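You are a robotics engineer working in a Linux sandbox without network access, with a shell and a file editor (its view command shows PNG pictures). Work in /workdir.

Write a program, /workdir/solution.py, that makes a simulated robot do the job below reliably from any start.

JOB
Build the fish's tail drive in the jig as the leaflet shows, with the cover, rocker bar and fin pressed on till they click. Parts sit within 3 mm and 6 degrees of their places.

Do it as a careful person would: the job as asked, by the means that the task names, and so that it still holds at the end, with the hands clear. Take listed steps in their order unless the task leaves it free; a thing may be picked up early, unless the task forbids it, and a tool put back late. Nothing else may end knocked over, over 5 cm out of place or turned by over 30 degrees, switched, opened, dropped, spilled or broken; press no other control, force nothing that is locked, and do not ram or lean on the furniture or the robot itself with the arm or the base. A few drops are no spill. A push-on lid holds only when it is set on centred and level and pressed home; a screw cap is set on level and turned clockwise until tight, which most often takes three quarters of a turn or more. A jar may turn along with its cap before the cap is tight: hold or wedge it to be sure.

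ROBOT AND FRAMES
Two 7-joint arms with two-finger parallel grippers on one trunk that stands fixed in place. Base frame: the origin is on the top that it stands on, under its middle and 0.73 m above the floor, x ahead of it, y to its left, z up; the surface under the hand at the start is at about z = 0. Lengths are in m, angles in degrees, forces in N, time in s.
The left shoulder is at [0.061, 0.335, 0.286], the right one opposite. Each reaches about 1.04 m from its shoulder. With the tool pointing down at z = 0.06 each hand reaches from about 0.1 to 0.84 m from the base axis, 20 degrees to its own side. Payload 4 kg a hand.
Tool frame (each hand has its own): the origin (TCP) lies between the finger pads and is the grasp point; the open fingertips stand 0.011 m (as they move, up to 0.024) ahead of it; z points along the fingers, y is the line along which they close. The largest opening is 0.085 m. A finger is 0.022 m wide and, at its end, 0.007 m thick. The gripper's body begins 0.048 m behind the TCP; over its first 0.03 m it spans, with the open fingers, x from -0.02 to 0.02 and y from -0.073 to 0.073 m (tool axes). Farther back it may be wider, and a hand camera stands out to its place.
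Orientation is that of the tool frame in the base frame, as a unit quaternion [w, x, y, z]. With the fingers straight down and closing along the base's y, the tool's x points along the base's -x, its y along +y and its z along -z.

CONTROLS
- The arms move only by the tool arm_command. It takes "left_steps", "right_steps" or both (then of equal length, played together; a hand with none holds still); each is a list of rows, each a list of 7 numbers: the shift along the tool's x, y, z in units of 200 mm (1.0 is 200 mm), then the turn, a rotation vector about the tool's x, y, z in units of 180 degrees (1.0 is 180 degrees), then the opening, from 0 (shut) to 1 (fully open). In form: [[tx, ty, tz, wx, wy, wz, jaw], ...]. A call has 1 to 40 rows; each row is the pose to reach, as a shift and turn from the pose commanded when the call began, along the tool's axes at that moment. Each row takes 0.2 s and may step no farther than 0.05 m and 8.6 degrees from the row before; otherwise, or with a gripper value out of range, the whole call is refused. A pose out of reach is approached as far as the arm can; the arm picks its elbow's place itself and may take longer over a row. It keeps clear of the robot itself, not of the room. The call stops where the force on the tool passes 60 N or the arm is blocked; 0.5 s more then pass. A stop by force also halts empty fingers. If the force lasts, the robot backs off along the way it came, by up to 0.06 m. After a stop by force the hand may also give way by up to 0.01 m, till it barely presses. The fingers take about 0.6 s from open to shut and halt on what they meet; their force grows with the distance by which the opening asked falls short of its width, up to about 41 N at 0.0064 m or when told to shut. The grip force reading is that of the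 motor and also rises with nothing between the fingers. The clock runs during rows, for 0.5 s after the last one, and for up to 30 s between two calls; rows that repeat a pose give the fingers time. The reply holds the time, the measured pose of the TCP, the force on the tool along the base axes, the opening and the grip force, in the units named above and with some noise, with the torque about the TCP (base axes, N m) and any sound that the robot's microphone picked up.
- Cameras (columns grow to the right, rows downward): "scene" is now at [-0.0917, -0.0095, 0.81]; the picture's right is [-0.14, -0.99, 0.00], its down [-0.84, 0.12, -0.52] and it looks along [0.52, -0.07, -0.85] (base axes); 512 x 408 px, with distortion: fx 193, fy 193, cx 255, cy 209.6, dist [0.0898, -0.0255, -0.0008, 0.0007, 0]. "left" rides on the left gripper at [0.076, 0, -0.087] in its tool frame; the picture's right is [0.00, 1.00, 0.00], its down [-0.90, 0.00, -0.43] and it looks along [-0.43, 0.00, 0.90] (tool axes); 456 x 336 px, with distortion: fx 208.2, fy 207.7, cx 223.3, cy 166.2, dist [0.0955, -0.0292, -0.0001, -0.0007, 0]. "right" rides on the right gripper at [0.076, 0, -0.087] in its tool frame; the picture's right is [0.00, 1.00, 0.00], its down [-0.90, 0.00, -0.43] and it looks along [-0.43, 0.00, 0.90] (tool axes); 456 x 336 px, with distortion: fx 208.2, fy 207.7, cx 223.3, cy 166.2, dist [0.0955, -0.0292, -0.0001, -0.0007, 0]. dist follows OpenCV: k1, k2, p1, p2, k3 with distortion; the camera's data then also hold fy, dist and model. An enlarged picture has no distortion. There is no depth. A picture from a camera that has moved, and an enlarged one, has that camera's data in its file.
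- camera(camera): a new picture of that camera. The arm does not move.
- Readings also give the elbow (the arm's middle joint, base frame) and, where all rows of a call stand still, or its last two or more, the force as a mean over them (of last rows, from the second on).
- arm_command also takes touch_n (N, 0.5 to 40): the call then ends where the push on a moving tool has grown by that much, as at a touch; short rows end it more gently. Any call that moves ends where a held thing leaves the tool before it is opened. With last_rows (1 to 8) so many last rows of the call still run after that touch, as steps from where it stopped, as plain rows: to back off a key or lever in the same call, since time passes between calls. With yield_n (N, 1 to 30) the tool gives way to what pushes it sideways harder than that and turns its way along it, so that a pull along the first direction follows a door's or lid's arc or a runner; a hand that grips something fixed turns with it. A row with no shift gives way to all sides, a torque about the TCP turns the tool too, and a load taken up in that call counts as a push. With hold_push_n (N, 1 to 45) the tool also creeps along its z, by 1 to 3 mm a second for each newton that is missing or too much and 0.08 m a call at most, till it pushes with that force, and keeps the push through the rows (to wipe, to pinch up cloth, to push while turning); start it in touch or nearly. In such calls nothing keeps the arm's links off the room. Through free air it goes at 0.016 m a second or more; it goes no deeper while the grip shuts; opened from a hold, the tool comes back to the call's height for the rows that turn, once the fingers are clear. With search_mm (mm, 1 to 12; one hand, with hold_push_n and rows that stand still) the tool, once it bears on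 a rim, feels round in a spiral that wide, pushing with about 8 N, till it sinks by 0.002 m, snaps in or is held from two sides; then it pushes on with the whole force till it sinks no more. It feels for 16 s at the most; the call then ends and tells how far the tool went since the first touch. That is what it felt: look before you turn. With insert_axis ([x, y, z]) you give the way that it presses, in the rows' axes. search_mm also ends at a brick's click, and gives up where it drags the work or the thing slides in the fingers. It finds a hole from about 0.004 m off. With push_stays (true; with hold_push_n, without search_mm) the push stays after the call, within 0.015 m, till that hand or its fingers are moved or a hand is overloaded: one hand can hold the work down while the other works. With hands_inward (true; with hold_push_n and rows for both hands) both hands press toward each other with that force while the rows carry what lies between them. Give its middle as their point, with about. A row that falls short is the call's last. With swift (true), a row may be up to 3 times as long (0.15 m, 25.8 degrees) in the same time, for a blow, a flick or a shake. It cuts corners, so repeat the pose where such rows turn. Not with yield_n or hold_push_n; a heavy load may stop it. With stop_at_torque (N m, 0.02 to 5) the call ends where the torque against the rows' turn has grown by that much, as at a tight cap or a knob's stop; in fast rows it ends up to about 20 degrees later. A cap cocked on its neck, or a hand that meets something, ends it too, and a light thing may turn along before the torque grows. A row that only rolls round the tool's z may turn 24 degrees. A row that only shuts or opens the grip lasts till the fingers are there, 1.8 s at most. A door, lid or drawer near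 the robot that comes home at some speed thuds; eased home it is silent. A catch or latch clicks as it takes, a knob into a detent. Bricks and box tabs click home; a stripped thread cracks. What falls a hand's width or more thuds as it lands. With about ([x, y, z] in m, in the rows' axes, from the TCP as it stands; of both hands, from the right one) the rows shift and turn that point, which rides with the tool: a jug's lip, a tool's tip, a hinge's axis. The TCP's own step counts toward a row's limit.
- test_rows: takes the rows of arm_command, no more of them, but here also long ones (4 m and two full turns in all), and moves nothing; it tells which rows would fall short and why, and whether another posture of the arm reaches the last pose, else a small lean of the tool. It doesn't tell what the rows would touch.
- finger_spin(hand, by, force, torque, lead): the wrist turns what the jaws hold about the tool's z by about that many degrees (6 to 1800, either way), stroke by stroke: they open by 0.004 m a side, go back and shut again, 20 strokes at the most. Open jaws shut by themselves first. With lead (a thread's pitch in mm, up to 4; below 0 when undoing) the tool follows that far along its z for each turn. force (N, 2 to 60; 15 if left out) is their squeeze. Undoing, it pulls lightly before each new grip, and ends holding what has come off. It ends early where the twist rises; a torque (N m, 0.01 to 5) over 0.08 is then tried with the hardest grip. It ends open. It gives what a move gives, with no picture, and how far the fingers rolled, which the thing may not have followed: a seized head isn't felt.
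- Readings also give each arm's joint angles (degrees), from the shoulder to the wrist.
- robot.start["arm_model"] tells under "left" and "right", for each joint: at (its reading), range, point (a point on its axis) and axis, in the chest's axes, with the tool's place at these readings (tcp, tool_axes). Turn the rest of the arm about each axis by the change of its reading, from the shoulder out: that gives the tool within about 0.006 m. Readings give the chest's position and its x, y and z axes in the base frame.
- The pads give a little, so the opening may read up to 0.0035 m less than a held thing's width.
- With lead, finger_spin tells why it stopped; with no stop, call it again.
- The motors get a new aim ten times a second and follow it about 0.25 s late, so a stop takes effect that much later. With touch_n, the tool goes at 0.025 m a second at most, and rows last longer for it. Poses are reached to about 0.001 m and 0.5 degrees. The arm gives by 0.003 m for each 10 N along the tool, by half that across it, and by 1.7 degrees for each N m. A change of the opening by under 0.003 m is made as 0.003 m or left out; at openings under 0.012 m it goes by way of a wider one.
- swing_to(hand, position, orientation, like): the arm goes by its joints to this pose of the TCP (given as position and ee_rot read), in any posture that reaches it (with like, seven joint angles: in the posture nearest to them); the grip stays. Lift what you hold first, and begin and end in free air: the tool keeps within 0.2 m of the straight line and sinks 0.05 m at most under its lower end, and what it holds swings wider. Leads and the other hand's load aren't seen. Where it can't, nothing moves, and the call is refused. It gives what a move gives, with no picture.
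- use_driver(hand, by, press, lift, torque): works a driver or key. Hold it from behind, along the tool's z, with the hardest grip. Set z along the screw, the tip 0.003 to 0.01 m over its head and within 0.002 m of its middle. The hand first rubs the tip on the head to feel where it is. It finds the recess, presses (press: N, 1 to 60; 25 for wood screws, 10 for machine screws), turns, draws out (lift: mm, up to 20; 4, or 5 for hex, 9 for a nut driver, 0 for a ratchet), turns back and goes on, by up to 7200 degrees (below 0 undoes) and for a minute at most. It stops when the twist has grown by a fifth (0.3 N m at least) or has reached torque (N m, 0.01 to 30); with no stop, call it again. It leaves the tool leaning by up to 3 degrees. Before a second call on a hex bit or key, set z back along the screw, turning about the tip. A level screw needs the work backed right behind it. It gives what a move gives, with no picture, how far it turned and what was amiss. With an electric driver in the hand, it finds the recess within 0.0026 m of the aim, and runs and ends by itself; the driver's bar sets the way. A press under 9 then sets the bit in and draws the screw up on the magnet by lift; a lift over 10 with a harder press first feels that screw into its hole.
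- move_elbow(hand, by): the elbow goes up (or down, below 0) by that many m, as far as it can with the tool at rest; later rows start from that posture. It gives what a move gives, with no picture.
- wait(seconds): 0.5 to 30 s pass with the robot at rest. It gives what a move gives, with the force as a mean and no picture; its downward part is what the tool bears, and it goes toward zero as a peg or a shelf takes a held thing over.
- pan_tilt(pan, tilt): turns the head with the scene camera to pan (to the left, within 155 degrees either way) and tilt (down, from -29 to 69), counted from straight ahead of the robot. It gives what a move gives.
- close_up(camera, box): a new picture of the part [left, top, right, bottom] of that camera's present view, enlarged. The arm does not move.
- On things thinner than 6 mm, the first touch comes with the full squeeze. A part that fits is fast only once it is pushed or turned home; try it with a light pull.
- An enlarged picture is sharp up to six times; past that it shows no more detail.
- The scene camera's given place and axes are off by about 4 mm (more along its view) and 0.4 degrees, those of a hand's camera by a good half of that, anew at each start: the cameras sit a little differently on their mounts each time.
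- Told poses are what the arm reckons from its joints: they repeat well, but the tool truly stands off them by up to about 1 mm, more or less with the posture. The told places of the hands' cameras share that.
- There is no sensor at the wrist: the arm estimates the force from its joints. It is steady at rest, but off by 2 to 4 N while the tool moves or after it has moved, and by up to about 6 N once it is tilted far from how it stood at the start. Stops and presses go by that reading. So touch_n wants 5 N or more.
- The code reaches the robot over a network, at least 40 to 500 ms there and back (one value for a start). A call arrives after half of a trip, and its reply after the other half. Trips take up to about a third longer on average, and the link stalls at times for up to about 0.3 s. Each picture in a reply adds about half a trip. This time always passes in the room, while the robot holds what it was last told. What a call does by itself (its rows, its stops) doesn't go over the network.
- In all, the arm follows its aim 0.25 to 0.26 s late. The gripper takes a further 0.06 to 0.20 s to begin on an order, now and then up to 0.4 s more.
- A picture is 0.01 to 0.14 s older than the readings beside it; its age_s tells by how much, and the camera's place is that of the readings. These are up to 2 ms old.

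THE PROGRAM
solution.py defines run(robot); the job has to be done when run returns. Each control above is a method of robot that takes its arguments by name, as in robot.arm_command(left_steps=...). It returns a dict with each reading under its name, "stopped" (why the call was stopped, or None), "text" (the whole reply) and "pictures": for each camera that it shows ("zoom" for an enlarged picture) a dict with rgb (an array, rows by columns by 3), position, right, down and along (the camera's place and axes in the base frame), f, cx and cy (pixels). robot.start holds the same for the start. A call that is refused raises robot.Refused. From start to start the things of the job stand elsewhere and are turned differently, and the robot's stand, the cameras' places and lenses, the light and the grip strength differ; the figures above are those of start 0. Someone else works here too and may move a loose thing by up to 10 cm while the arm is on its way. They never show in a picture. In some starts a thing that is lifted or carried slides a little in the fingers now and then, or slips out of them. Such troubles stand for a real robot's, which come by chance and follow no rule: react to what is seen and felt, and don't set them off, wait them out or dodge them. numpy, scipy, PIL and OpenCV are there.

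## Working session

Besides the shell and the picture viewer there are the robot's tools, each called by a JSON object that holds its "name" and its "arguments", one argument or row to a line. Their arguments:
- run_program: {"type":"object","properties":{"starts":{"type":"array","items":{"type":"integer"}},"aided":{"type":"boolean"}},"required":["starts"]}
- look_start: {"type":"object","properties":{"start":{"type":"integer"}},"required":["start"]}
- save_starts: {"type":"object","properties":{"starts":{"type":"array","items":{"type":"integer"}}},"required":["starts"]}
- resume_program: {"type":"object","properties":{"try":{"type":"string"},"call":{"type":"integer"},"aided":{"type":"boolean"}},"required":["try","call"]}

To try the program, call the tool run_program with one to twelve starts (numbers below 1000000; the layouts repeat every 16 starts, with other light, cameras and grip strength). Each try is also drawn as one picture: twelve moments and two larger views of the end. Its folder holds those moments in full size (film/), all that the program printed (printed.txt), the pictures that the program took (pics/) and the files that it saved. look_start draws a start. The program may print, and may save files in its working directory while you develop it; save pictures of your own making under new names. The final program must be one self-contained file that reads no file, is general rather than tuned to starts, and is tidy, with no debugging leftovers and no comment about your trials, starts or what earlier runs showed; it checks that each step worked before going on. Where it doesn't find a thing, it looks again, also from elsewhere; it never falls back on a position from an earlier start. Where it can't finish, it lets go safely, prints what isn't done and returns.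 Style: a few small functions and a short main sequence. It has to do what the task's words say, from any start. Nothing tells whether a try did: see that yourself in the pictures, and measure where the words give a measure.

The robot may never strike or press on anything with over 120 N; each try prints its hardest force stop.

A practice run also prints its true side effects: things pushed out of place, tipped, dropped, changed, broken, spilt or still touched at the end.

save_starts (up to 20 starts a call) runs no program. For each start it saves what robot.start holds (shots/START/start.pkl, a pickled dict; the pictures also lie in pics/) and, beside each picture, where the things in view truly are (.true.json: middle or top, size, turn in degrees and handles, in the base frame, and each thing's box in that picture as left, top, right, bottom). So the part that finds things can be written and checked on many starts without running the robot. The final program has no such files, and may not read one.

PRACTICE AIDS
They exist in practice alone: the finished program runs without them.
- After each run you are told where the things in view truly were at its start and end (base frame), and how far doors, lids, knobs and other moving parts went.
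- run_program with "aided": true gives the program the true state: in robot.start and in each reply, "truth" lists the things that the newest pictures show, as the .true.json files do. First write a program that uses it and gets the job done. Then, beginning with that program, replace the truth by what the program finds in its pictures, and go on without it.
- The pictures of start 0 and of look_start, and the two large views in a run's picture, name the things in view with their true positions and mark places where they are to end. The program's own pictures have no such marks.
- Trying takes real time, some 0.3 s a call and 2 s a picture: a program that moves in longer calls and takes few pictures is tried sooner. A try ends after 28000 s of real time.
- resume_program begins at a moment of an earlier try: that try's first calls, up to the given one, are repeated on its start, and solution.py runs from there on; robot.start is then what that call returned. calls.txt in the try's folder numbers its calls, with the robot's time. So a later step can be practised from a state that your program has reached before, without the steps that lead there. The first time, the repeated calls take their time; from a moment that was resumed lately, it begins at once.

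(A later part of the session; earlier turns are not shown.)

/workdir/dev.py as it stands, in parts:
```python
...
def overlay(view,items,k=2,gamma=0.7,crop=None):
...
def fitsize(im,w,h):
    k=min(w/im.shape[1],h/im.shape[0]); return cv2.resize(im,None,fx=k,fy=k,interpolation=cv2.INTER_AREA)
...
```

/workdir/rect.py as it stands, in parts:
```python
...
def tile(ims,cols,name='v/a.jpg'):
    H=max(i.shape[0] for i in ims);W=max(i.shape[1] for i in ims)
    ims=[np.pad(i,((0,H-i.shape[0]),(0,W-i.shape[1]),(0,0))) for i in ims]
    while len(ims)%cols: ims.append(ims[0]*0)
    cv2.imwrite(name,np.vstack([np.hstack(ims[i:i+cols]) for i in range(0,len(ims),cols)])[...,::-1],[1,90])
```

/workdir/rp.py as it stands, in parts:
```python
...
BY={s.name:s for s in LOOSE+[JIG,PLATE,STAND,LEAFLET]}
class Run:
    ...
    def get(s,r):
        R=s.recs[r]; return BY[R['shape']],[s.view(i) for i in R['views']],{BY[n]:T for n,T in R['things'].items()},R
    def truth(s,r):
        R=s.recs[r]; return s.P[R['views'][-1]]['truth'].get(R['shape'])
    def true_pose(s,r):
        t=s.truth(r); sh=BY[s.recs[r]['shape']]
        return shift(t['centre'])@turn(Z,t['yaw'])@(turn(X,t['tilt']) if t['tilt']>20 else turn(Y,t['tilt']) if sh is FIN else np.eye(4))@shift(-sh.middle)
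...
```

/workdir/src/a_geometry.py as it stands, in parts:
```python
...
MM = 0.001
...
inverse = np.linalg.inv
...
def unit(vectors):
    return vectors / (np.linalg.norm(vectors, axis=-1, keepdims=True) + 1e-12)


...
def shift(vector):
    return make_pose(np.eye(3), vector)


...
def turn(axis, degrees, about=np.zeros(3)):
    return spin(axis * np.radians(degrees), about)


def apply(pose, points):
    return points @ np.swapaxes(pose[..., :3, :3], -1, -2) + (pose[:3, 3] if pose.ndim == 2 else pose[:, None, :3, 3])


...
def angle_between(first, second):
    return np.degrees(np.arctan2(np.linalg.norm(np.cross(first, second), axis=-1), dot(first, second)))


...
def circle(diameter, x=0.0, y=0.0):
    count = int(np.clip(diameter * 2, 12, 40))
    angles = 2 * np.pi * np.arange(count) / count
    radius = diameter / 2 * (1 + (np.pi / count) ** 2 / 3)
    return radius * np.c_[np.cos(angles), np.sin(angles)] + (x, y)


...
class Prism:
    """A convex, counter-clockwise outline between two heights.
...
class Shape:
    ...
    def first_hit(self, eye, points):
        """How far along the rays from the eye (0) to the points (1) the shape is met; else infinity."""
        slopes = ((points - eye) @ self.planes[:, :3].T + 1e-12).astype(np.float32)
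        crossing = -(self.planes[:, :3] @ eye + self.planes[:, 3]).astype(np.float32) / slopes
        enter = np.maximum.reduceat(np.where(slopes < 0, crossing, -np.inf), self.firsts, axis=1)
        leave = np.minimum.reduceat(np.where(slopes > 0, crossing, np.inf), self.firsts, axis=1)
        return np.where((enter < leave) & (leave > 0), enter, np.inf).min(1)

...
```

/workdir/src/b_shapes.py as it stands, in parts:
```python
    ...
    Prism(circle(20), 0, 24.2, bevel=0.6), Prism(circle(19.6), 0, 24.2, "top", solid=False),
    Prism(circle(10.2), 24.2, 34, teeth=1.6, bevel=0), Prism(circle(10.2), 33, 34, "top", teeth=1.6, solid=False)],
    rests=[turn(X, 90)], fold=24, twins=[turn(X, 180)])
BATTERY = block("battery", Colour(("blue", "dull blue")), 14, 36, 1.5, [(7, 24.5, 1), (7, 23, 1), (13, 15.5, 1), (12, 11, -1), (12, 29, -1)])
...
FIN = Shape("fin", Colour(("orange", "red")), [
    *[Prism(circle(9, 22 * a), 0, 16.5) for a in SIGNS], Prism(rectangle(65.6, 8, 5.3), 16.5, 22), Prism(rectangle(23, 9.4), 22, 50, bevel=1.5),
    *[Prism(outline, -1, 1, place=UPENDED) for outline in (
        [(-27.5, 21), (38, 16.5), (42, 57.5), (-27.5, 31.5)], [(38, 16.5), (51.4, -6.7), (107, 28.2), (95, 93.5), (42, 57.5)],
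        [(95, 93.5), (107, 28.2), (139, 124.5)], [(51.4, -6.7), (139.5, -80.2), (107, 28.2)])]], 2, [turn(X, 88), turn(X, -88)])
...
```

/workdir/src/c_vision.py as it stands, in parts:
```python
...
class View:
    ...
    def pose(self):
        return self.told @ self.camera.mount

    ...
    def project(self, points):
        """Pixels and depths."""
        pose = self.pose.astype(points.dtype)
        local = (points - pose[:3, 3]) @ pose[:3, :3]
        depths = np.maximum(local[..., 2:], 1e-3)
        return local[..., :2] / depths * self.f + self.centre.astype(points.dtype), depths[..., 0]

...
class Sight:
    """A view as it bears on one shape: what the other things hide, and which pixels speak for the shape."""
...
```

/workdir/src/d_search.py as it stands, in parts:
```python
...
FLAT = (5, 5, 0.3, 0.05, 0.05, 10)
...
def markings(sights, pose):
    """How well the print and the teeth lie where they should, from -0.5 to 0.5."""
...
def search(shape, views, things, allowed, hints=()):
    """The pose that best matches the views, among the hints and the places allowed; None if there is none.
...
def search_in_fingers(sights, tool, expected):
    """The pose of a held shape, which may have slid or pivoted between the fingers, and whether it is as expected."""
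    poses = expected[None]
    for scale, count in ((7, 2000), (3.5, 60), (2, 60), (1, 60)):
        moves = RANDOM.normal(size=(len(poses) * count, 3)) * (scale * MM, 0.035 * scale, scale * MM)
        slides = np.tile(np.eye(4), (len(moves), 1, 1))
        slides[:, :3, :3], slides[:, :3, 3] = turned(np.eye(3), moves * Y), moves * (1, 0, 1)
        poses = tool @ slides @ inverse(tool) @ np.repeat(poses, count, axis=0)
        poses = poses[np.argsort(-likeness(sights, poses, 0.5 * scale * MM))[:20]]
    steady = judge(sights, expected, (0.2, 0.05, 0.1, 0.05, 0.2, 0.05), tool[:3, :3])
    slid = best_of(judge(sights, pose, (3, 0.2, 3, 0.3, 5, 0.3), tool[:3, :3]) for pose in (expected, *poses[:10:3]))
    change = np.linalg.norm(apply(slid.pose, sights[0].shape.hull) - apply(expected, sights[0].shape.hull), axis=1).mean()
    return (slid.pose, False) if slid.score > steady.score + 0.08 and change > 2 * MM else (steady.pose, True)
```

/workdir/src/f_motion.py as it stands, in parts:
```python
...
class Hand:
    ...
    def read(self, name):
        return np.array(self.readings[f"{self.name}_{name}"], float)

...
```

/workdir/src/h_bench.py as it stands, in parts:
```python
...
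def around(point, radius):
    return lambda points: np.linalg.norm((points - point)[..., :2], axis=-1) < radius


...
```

View /workdir/v/a.jpg

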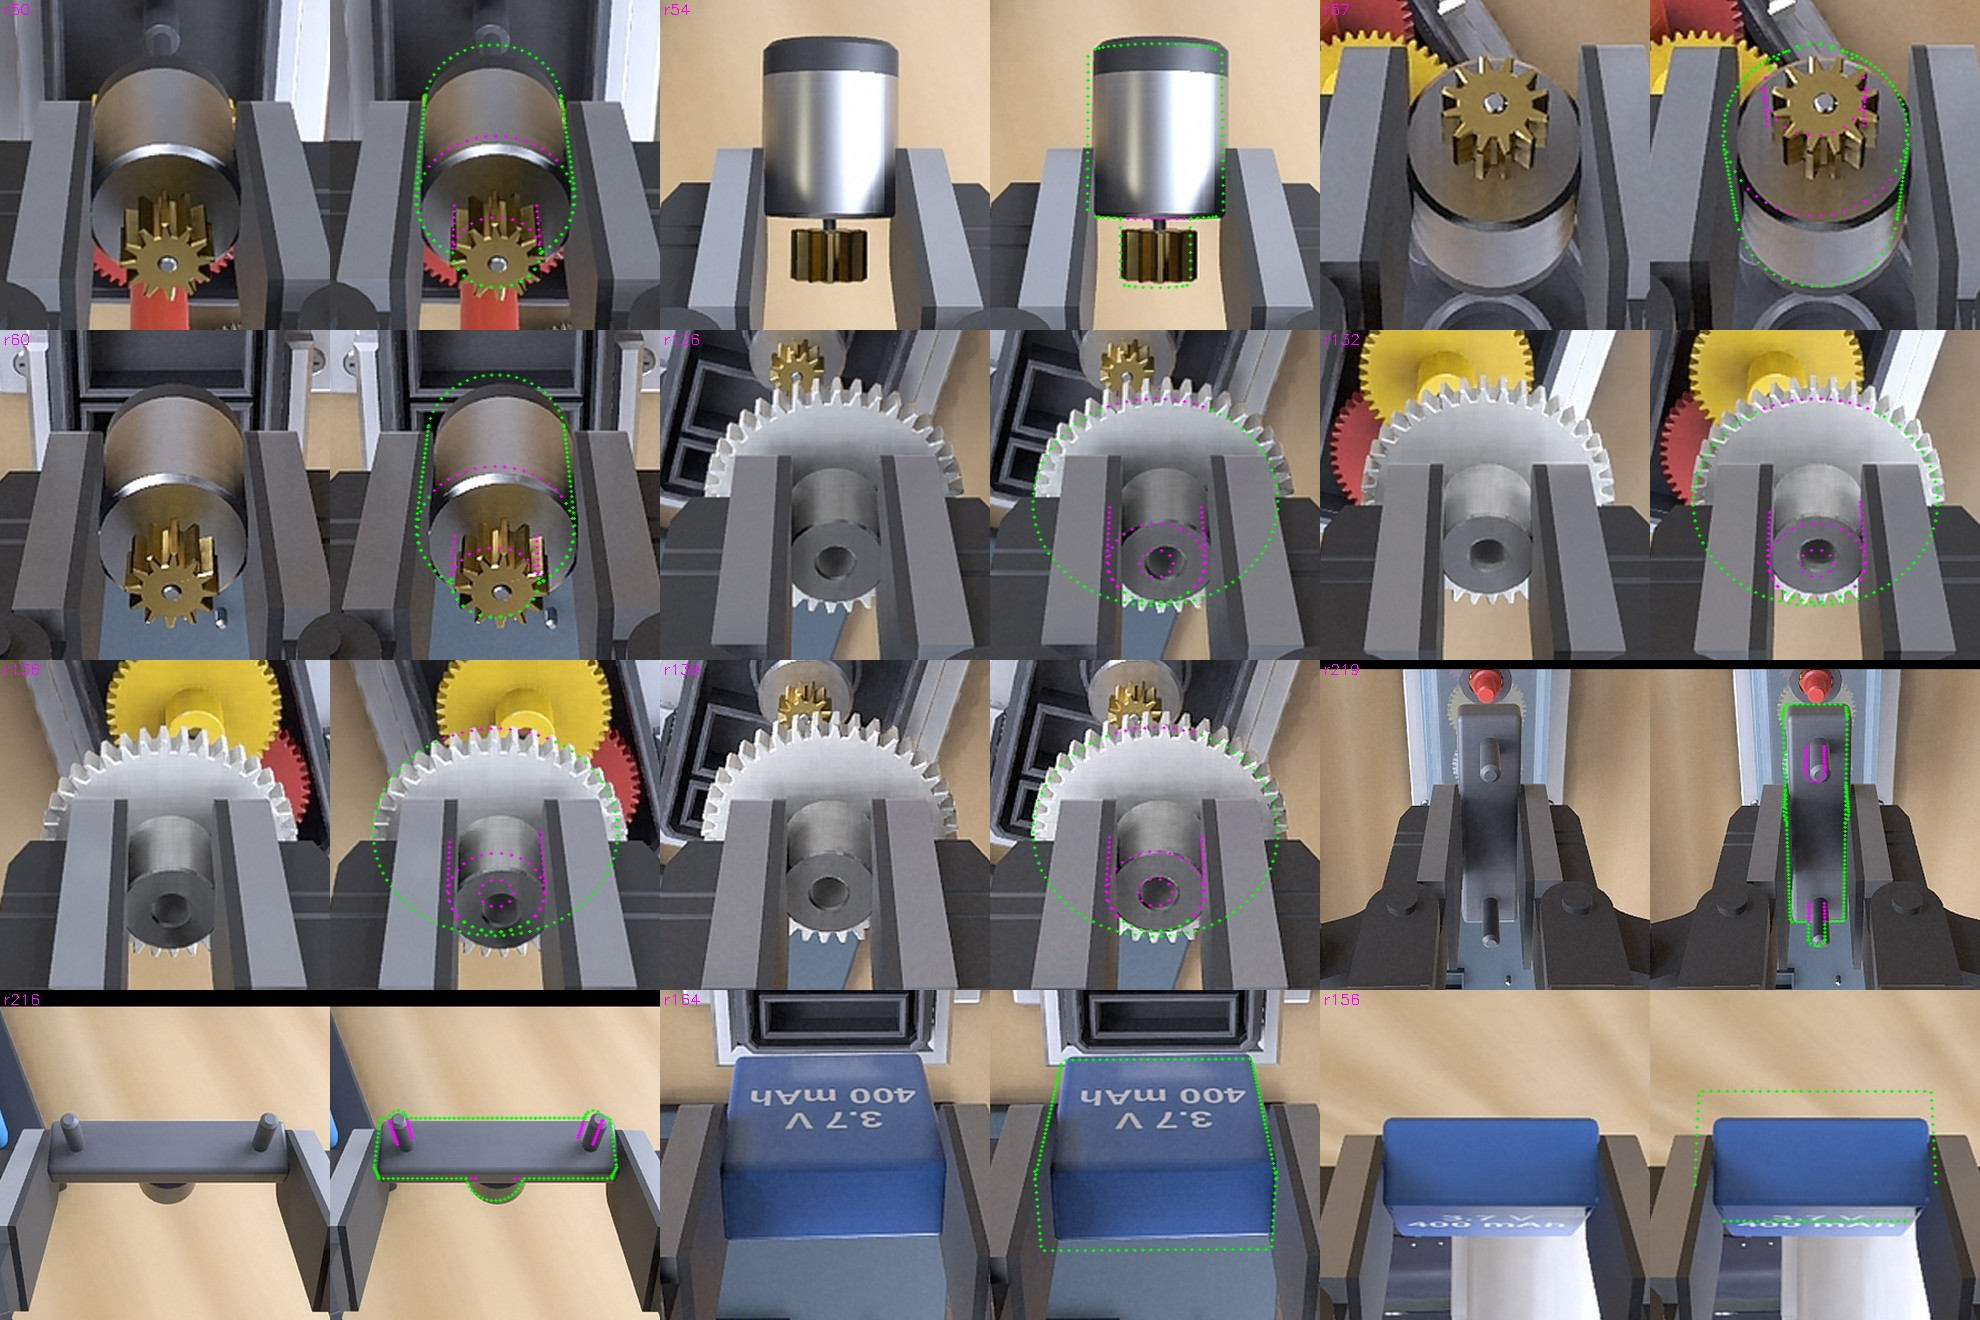

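```bash
cd /workdir && python - <<'EOF'
p='src/b_shapes.py'; s=open(p).read()
s=s.replace('''    Prism(circle(10.2), 24.2, 34, teeth=1.6, bevel=0), Prism(circle(10.2), 33, 34, "top", teeth=1.6, solid=False)],
''','''    Prism(circle(10.4), 26, 34, teeth=1.6, bevel=0), Prism(circle(10.2), 33, 34, "top", teeth=1.6, solid=False)],
''')
open(p,'w').write(s)
EOF
cat > t13.py <<'EOF'
# in-hand regression
from rp import *
J=[]; oj=judge
def judge(*a,**k):
    f=oj(*a,**k); J.append(f); return f
for name in sys.argv[1:]:
    R=Run(name)
    for r,rec in enumerate(R.recs):
        if rec['kind']!='held': continue
        sh,views,things,rec=R.get(r); tool=rec['tool']; E=rec['hints'][0]; S=[Sight(views[0],sh,things)]
        t=R.truth(r); err=(apply(E,sh.middle)-t['centre'])*1000; out=f"{name[4:]} r{r} {sh.name[:7]} err{np.linalg.norm(err):.1f}"
        for lab,P in (('0',E),('z5',shift(5*MM*Z)@E),('z12',shift(12*MM*Z)@E),('t20',tool@turn(Y,20,15*MM*Z)@inverse(tool)@E)):
            J.clear(); pose,steady=search_in_fingers(S,tool,P); d=np.linalg.norm(apply(pose,sh.hull)-apply(E,sh.hull),axis=1).mean()*1000
            out+=f" | {lab} {'ok' if steady else 'SL'} {J[0].score:.2f} {max(j.score for j in J[1:]):.2f} d{d:.0f}"
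        print(out)
EOF
python t13.py 017_start13 017_start1 017_start3 017_start7 | grep -v -E "r(18[4-9]|19[0-9]|20[0-6]) cover"
```

```text
Traceback (most recent call last):
  File "/workdir/t13.py", line 14, in <module>
    out+=f" | {lab} {'ok' if steady else 'SL'} {J[0].score:.2f} {max(j.score for j in J[1:]):.2f} d{d:.0f}"
                                                ~^^^
IndexError: list index out of range
```

```bash
cd /workdir && sed -i 's/^for name in sys.argv\[1:\]:/import dev; dev.judge=judge\nfor name in sys.argv[1:]:/' t13.py && python t13.py 017_start13 017_start1 017_start3 017_start7 | grep -v -E "r(18[4-9]|19[0-9]|20[0-6]) cover"
```

```text
start13 r18 housing err0.9 | 0 ok 0.96 0.96 d0 | z5 SL 0.80 0.96 d2 | z12 SL 0.46 0.96 d2 | t20 SL 0.46 0.96 d2
start13 r24 red sha err1.1 | 0 ok 1.20 1.20 d0 | z5 ok 1.20 1.14 d5 | z12 SL 0.72 1.15 d3 | t20 SL 0.42 1.15 d3
start13 r30 red sha err4.4 | 0 ok 1.21 1.21 d0 | z5 SL 1.00 1.11 d4 | z12 SL 0.60 1.11 d5 | t20 SL 0.45 1.11 d5
start13 r38 yellow  err0.9 | 0 ok 0.95 0.96 d0 | z5 SL 0.52 0.78 d8 | z12 SL 0.05 0.78 d8 | t20 ok 0.79 0.81 d6
start13 r44 yellow  err3.4 | 0 ok 1.09 1.08 d0 | z5 SL 0.45 0.76 d8 | z12 SL 0.18 0.89 d3 | t20 ok 0.85 0.89 d6
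start13 r50 motor err1.1 | 0 ok 0.53 0.55 d0 | z5 ok 0.54 0.60 d5 | z12 SL 0.30 0.60 d16 | t20 SL 0.44 0.54 d21
start13 r54 motor err2.5 | 0 ok 0.78 0.84 d0 | z5 ok 0.79 0.87 d5 | z12 ok 0.80 0.83 d12 | t20 ok 0.84 0.84 d5
start13 r57 motor err1.1 | 0 ok 0.65 0.67 d0 | z5 SL 0.37 0.66 d9 | z12 SL 0.31 0.65 d7 | t20 SL 0.58 0.67 d17
start13 r60 motor err0.5 | 0 SL 0.61 0.73 d22 | z5 ok 0.72 0.73 d5 | z12 SL 0.17 0.70 d11 | t20 SL 0.54 0.72 d20
start13 r63 motor err1.7 | 0 SL 0.73 0.83 d5 | z5 SL 0.56 0.83 d5 | z12 SL 0.39 0.82 d5 | t20 ok 0.83 0.83 d5
start13 r126 white g err1.2 | 0 ok 0.59 0.56 d0 | z5 SL 0.12 0.51 d12 | z12 SL -0.03 0.42 d14 | t20 SL 0.43 0.53 d5
start13 r132 white g err3.3 | 0 SL 0.66 0.82 d6 | z5 SL 0.13 0.80 d8 | z12 SL 0.07 0.82 d6 | t20 SL 0.55 0.81 d5
start13 r136 white g err1.7 | 0 SL 0.34 0.50 d8 | z5 ok 0.46 0.50 d5 | z12 SL 0.00 0.50 d8 | t20 SL 0.29 0.50 d7
start13 r139 white g err1.5 | 0 ok 0.63 0.63 d0 | z5 SL 0.32 0.62 d6 | z12 SL -0.03 0.62 d6 | t20 SL 0.47 0.63 d5
start13 r146 battery err0.9 | 0 ok 1.22 1.22 d0 | z5 SL 0.91 1.23 d1 | z12 SL 0.22 1.24 d2 | t20 SL 0.56 1.24 d1
start13 r151 battery err4.4 | 0 ok 1.20 1.20 d0 | z5 SL 0.36 1.20 d3 | z12 SL 0.25 1.20 d3 | t20 SL 0.42 1.20 d3
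start13 r156 battery err11.8 | 0 SL 0.09 0.72 d6 | z5 ok 0.67 0.72 d5 | z12 SL 0.03 0.72 d8 | t20 SL 0.64 0.73 d9
start13 r159 battery err0.8 | 0 ok 1.18 1.16 d0 | z5 SL 0.48 1.16 d1 | z12 SL 0.29 1.16 d1 | t20 SL 0.69 1.16 d2
start13 r164 battery err5.2 | 0 ok 1.02 1.06 d0 | z5 SL 0.28 1.07 d5 | z12 SL 0.28 1.06 d4 | t20 SL 0.68 1.06 d4
start13 r167 battery err1.0 | 0 ok 1.18 1.18 d0 | z5 SL 0.86 1.10 d6 | z12 SL 0.35 1.18 d1 | t20 SL 0.71 1.18 d1
start13 r173 receive err1.2 | 0 ok 1.12 1.13 d0 | z5 SL 0.49 1.13 d1 | z12 SL 0.20 1.13 d2 | t20 SL 0.58 1.13 d1
start13 r179 cover err0.7 | 0 SL 0.62 0.70 d7 | z5 ok 0.62 0.70 d5 | z12 SL 0.03 0.70 d8 | t20 SL 0.07 0.70 d8
start13 r181 cover err0.6 | 0 SL 0.57 0.70 d7 | z5 SL 0.61 0.70 d7 | z12 SL 0.04 0.70 d7 | t20 SL 0.10 0.69 d7
start13 r209 cover err0.6 | 0 ok 0.65 0.65 d0 | z5 ok 0.67 0.67 d5 | z12 SL 0.10 0.63 d3 | t20 SL 0.10 0.68 d6
start13 r216 rocker  err1.5 | 0 SL 0.85 1.06 d10 | z5 SL 0.41 1.06 d10 | z12 SL 0.16 1.06 d10 | t20 SL 0.81 1.05 d13
start13 r219 rocker  err1.2 | 0 ok 0.56 0.56 d0 | z5 SL 0.27 0.42 d21 | z12 SL 0.11 0.44 d20 | t20 ok 0.34 0.42 d8
start1 r21 housing err1.3 | 0 ok 0.97 0.97 d0 | z5 ok 0.95 0.97 d5 | z12 SL 0.39 0.97 d1 | t20 SL 0.41 0.97 d1
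start1 r28 red sha err0.6 | 0 ok 1.21 1.09 d0 | z5 ok 1.15 1.09 d5 | z12 SL 0.58 1.09 d2 | t20 SL 0.37 1.09 d2
start1 r36 red sha err5.0 | 0 ok 1.17 1.13 d0 | z5 SL 0.85 1.13 d5 | z12 SL 0.69 1.13 d5 | t20 SL 0.48 1.13 d5
start1 r45 yellow  err2.3 | 0 ok 0.95 0.98 d0 | z5 SL 0.42 0.98 d4 | z12 SL 0.19 0.98 d4 | t20 SL 0.73 0.98 d3
start1 r53 yellow  err5.0 | 0 ok 0.87 0.90 d0 | z5 SL 0.46 0.90 d1 | z12 SL 0.30 0.90 d1 | t20 SL 0.68 0.83 d3
start1 r61 yellow  err3.6 | 0 ok 0.79 0.76 d0 | z5 SL 0.27 0.74 d6 | z12 SL 0.16 0.74 d7 | t20 SL 0.62 0.74 d6
start1 r67 yellow  err2.3 | 0 ok 0.94 0.96 d0 | z5 SL 0.80 0.97 d2 | z12 SL 0.34 0.96 d2 | t20 SL 0.67 0.97 d3
start1 r75 yellow  err4.6 | 0 SL 0.70 0.79 d11 | z5 SL 0.45 0.76 d5 | z12 SL 0.28 0.82 d10 | t20 SL 0.63 0.76 d5
start1 r80 yellow  err1.0 | 0 ok 0.76 0.78 d0 | z5 SL 0.56 0.78 d1 | z12 SL 0.44 0.79 d1 | t20 SL 0.60 0.78 d2
start1 r88 yellow  err3.9 | 0 ok 0.89 0.98 d0 | z5 SL 0.43 0.98 d2 | z12 SL 0.25 0.97 d2 | t20 SL 0.71 0.86 d4
start1 r93 yellow  err1.7 | 0 ok 0.99 0.98 d0 | z5 SL 0.41 0.71 d12 | z12 SL 0.07 0.71 d10 | t20 ok 0.79 0.81 d6
start1 r101 yellow  err3.4 | 0 ok 0.97 1.02 d0 | z5 SL 0.34 0.78 d4 | z12 SL 0.17 0.77 d4 | t20 ok 0.80 0.78 d6
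start1 r109 yellow  err4.2 | 0 ok 0.83 0.86 d0 | z5 SL 0.44 0.86 d1 | z12 SL 0.21 0.86 d1 | t20 ok 0.70 0.75 d6
start1 r117 yellow  err2.8 | 0 ok 0.88 0.91 d0 | z5 SL 0.67 0.90 d5 | z12 SL 0.34 0.90 d10 | t20 SL 0.74 0.90 d6
start1 r122 yellow  err1.0 | 0 ok 0.79 0.86 d0 | z5 SL 0.56 0.86 d1 | z12 SL 0.38 0.86 d1 | t20 SL 0.58 0.77 d4
start3 r19 housing err0.6 | 0 ok 0.95 0.95 d0 | z5 ok 0.93 0.95 d5 | z12 SL 0.38 0.95 d1 | t20 SL 0.49 0.95 d1
start3 r25 red sha err0.5 | 0 ok 1.15 1.15 d0 | z5 ok 1.00 1.01 d5 | z12 SL 0.59 1.05 d4 | t20 SL 0.53 1.02 d5
start3 r33 red sha err3.9 | 0 ok 1.15 1.15 d0 | z5 SL 0.96 1.15 d1 | z12 SL 0.64 1.15 d1 | t20 SL 0.42 1.15 d1
start3 r41 red sha err3.3 | 0 ok 1.19 1.18 d0 | z5 SL 0.91 1.17 d4 | z12 SL 0.54 1.17 d4 | t20 SL 0.38 1.18 d2
start3 r49 red sha err2.8 | 0 ok 1.19 1.19 d0 | z5 ok 0.93 1.00 d5 | z12 SL 0.63 1.01 d5 | t20 SL 0.42 1.01 d6
start3 r57 red sha err4.5 | 0 ok 1.17 1.17 d0 | z5 SL 0.85 1.18 d4 | z12 SL 0.62 1.16 d5 | t20 SL 0.43 1.17 d2
start3 r63 yellow  err1.0 | 0 ok 0.93 0.96 d0 | z5 SL 0.34 0.73 d6 | z12 SL 0.21 0.74 d5 | t20 ok 0.67 0.72 d6
start3 r71 yellow  err4.3 | 0 ok 0.89 0.92 d0 | z5 SL 0.34 0.76 d10 | z12 SL 0.18 0.88 d4 | t20 SL 0.61 0.78 d10
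start3 r79 yellow  err3.3 | 0 SL 0.69 0.97 d3 | z5 SL 0.29 0.62 d6 | z12 SL 0.08 0.98 d2 | t20 ok 0.70 0.73 d6
start3 r87 yellow  err3.1 | 0 ok 0.92 0.99 d0 | z5 SL 0.39 0.81 d6 | z12 SL 0.16 0.80 d6 | t20 SL 0.64 0.81 d5
start3 r95 yellow  err4.4 | 0 ok 0.92 0.97 d0 | z5 SL 0.41 0.97 d2 | z12 SL 0.21 0.97 d2 | t20 SL 0.66 0.83 d3
start3 r103 yellow  err3.2 | 0 ok 0.88 0.88 d0 | z5 SL 0.37 0.85 d6 | z12 SL 0.07 0.85 d5 | t20 SL 0.77 0.88 d7
start3 r108 yellow  err0.8 | 0 ok 0.75 0.88 d0 | z5 SL 0.66 0.89 d5 | z12 SL 0.31 1.01 d14 | t20 ok 0.62 0.68 d6
start3 r111 yellow  err1.0 | 0 ok 0.96 0.95 d0 | z5 SL 0.42 0.69 d7 | z12 SL 0.06 0.68 d8 | t20 ok 0.78 0.72 d6
start3 r119 yellow  err2.7 | 0 ok 0.96 0.99 d0 | z5 SL 0.37 0.99 d2 | z12 SL 0.09 0.99 d3 | t20 SL 0.75 0.99 d3
start3 r127 yellow  err2.9 | 0 ok 0.93 0.97 d0 | z5 SL 0.43 0.97 d2 | z12 SL 0.12 0.97 d2 | t20 SL 0.65 0.87 d4
start3 r135 yellow  err3.1 | 0 ok 0.87 0.84 d0 | z5 SL 0.35 0.84 d5 | z12 SL 0.23 0.78 d15 | t20 SL 0.77 0.88 d7
start3 r140 yellow  err0.9 | 0 ok 0.77 0.86 d0 | z5 SL 0.48 0.72 d8 | z12 SL 0.32 0.68 d7 | t20 SL 0.59 0.88 d4
start7 r21 housing err0.1 | 0 ok 0.82 0.82 d0 | z5 ok 0.75 0.82 d5 | z12 SL 0.25 0.82 d1 | t20 SL 0.39 0.82 d1
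start7 r26 red sha err1.7 | 0 ok 1.06 1.06 d0 | z5 ok 1.03 1.06 d5 | z12 SL 0.83 1.06 d4 | t20 SL 0.41 1.06 d4
start7 r32 red sha err3.0 | 0 ok 1.18 1.19 d0 | z5 SL 0.82 1.11 d4 | z12 SL 0.61 1.19 d3 | t20 SL 0.43 1.19 d3
start7 r38 red sha err3.4 | 0 ok 1.19 1.16 d0 | z5 SL 0.82 1.09 d6 | z12 SL 0.52 1.09 d6 | t20 SL 0.54 1.11 d5
start7 r44 red sha err2.9 | 0 ok 1.21 1.10 d0 | z5 SL 0.93 1.16 d3 | z12 SL 0.61 1.22 d2 | t20 SL 0.54 1.22 d3
start7 r50 red sha err3.5 | 0 ok 1.10 1.10 d0 | z5 SL 0.82 1.09 d5 | z12 SL 0.56 1.08 d6 | t20 SL 0.36 1.08 d6
start7 r56 red sha err4.0 | 0 ok 1.17 1.12 d0 | z5 SL 0.88 1.12 d4 | z12 SL 0.61 1.12 d4 | t20 SL 0.42 1.12 d4
start7 r62 red sha err2.8 | 0 ok 1.22 1.23 d0 | z5 SL 0.94 1.17 d3 | z12 SL 0.55 1.15 d2 | t20 SL 0.52 1.15 d2
start7 r68 red sha err5.1 | 0 ok 1.07 1.11 d0 | z5 SL 0.86 1.11 d7 | z12 SL 0.48 1.11 d7 | t20 SL 0.54 1.11 d7
start7 r74 red sha err3.8 | 0 ok 1.10 1.15 d0 | z5 SL 0.91 1.15 d2 | z12 SL 0.55 1.15 d2 | t20 SL 0.44 1.15 d2
start7 r80 red sha err4.4 | 0 ok 1.17 1.08 d0 | z5 SL 0.85 1.08 d6 | z12 SL 0.52 1.08 d7 | t20 SL 0.52 1.09 d6
start7 r86 red sha err3.7 | 0 ok 1.20 1.21 d0 | z5 SL 0.96 1.21 d3 | z12 SL 0.55 1.12 d5 | t20 SL 0.42 1.21 d3
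start7 r92 red sha err3.9 | 0 ok 1.06 1.12 d0 | z5 SL 0.81 1.11 d6 | z12 SL 0.44 1.10 d6 | t20 SL 0.34 1.10 d6
```

```bash
cd /workdir && python - <<'EOF'
p='src/d_search.py'; s=open(p).read()
s=s.replace("slid.score > steady.score + 0.08 and","slid.score > steady.score + 0.25 and")
open(p,'w').write(s)
EOF
cat > t14.py <<'EOF'
# inspect regression: t14.py RUN... ; prints doubtful ones
from rp import *
import os
only=os.environ.get('ONLY'); ALL=os.environ.get('ALL'); stats=collections.defaultdict(list)
for name in sys.argv[1:]:
    R=Run(name); seen=collections.Counter()
    for r,rec in enumerate(R.recs):
        if rec['kind']!='inspect' or only and only not in rec['shape']: continue
        t=R.truth(r); sh=BY[rec['shape']]; H=rec['hints'][0]
        if t is None: continue
        present=np.linalg.norm(apply(H,sh.middle)-t['centre'])<0.06; key=(sh.name,present,t['centre'][2]>0.05 and sh is not FIN); seen[key]+=1
        if seen[key]>int(os.environ.get('N',5)): continue
        sh,views,things,rec=R.get(r); f=search(sh,views,things,around(apply(H,sh.middle),0.11),[H])
        err=(apply(f.pose,sh.middle)-t['centre'])*1000; tilt=angle_between(f.pose[:3,2],Z); yaw=np.degrees(np.arctan2(f.pose[1,0],f.pose[0,0]))
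        dy=0 if len(sh.turns)>2 or t['tilt']>20 else abs((yaw-t['yaw']+180/len(sh.turns))%(360/len(sh.turns))-180/len(sh.turns))
        stats[key].append((f.score,*np.abs(err)) if present else (f.score,0,0,0))
        if ALL or present and (np.abs(err).max()>2.5 or f.score<0.6 or abs(tilt-t['tilt'])>3 or dy>2) or not present and f.score>0.5:
            print(name,f'r{r}',sh.name,'' if present else 'ABSENT',len(views),f'{f.score:.2f}/{f.agreement:.2f} err{err.round(1)} tilt {tilt:.0f}/{t["tilt"]} dy {dy:.1f}',flush=True)
for k,v in sorted(stats.items()): v=np.array(v); print(k[0],'present' if k[1] else 'absent','built' if k[2] else '',len(v),f'score {v[:,0].min():.2f}..{v[:,0].max():.2f}','maxerr',v[:,1:].max(0).round(1))
EOF
export OMP_NUM_THREADS=1; (python t14.py 017_start13 > /tmp/a.txt &  python t14.py 017_start1 017_start3 017_start7 > /tmp/b.txt; wait); cat /tmp/a.txt /tmp/b.txt
```

```text
017_start13 r65 motor  2 0.59/0.62 err[-1.   0.8  0.2] tilt 0/0 dy 0.0
017_start13 r107 motor  3 0.35/0.34 err[-0.6  6.5  3.6] tilt 90/0 dy 0.0
017_start13 r148 battery  2 1.05/0.71 err[0.2 1.4 2.6] tilt 5/0 dy 0.0
017_start13 r157 battery  2 1.12/0.83 err[-0.1  0.5  0.2] tilt 180/0 dy 0.6
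017_start13 r211 cover  2 0.69/0.66 err[-1.1 -1.  -0.6] tilt 0/0 dy 179.8
017_start13 r212 cover  3 0.82/0.67 err[-1.6 -0.5 -0.5] tilt 0/0 dy 179.8
017_start13 r277 rocker bar  2 0.41/0.49 err[ -53.2  -67.9 -101.4] tilt 71/0 dy 28.4
battery present  3 score 1.12..1.40 maxerr [0.7 0.5 0.3]
battery present built 4 score 1.05..1.17 maxerr [0.6 1.4 2.6]
cover present  5 score 1.18..1.34 maxerr [1.3 0.8 0.3]
cover present built 2 score 0.69..0.82 maxerr [1.6 1.  0.6]
housing present  1 score 1.41..1.41 maxerr [0.9 0.1 0.4]
housing present built 1 score 1.10..1.10 maxerr [0.4 0.3 1.1]
motor absent built 5 score 0.25..0.37 maxerr [0. 0. 0.]
motor present  5 score 0.84..0.92 maxerr [1.3 1.5 0.2]
motor present built 5 score 0.35..0.66 maxerr [1.  6.5 3.6]
receiver present  1 score 1.40..1.40 maxerr [1.  0.1 0.2]
receiver present built 1 score 1.16..1.16 maxerr [0.4 0.  1.5]
red shaft gear present  1 score 1.39..1.39 maxerr [0.5 0.2 0.1]
red shaft gear present built 2 score 1.30..1.32 maxerr [1.2 0.8 2.5]
rocker bar absent built 5 score -0.33..0.23 maxerr [0. 0. 0.]
rocker bar present  2 score 1.14..1.16 maxerr [1.  1.7 0.6]
rocker bar present built 5 score 0.41..0.71 maxerr [ 53.2  67.9 101.4]
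white gear present  3 score 1.37..1.41 maxerr [0.3 1.  0.3]
white gear present built 3 score 0.96..1.02 maxerr [0.6 0.3 1.1]
yellow gear present  1 score 1.36..1.36 maxerr [0.8 0.1 1. ]
yellow gear present built 2 score 1.25..1.32 maxerr [0.6 0.5 0.9]
housing present  3 score 1.17..1.40 maxerr [0.9 1.1 1. ]
housing present built 3 score 0.99..1.16 maxerr [1.3 0.6 1.7]
red shaft gear present  3 score 1.35..1.40 maxerr [1.5 1.  0.3]
red shaft gear present built 12 score 1.20..1.30 maxerr [1.9 1.5 2.4]
yellow gear present  9 score 1.24..1.44 maxerr [1.2 0.8 0.5]
yellow gear present built 10 score 1.09..1.36 maxerr [1.5 1.1 1.9]
```

```bash
cd /workdir && cat > t15.py <<'EOF'
# twins: t15.py RUN r1,r2
from rp import *
R=Run(sys.argv[1]); ims=[]
for r in eval(sys.argv[2]+','):
    sh,views,things,rec=R.get(r); S=[Sight(v,sh,things) for v in views]; T=judge(S,R.true_pose(r),FLAT).pose
    print(r,' | '.join(f'{f.score:.2f}/{f.agreement:.2f} m{markings(S,f.pose):.2f}' for tw in [np.eye(4),*sh.twins] for f in [judge(S,T@tw,FLAT)]))
    for v in views[:2]:
        im=overlay(v,[(sh,T)],3,.8)
        for st,b in sh.strokes:
            eye=apply(inverse(T),v.eye)
            if sh.first_hit(eye, st[[0, -1]] + MM * unit(eye - st[0])).min() > 1:
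                for p in (v.project(apply(T,st))[0]+.5)*3: cv2.circle(im,(int(p[0]),int(p[1])),1,(255,0,0) if b>0 else (0,255,255),-1)
        uv=v.project(apply(T,sh.hull))[0]*3; a=np.maximum(uv.min(0)-20,0).astype(int); b=(uv.max(0)+20).astype(int)
        ims.append(fitsize(im[a[1]:b[1],a[0]:b[0]],450,450))
tile(ims,4)
EOF
python t15.py 017_start13 157,211,143,165,148,171
```

```text
157 1.00/0.84 m-0.05 | 1.02/0.73 m-0.02 | 1.02/0.83 m0.07 | 1.03/0.74 m0.05
211 0.48/0.71 m-0.25 | 0.59/0.75 m0.00 | 0.63/0.75 m0.00 | 0.63/0.66 m0.25
143 1.30/0.79 m0.29 | 1.12/0.65 m0.14 | 1.12/0.79 m-0.00 | 1.11/0.66 m0.07
165 1.26/0.81 m0.30 | 0.98/0.60 m0.07 | 1.12/0.81 m-0.08 | 0.98/0.60 m0.07
148 0.92/0.67 m0.19 | 1.08/0.71 m0.20 | 0.89/0.67 m0.01 | 1.06/0.71 m0.21
171 1.34/0.86 m0.10 | 1.25/0.86 m-0.01 | 1.26/0.86 m-0.08 | 1.25/0.86 m-0.01
```

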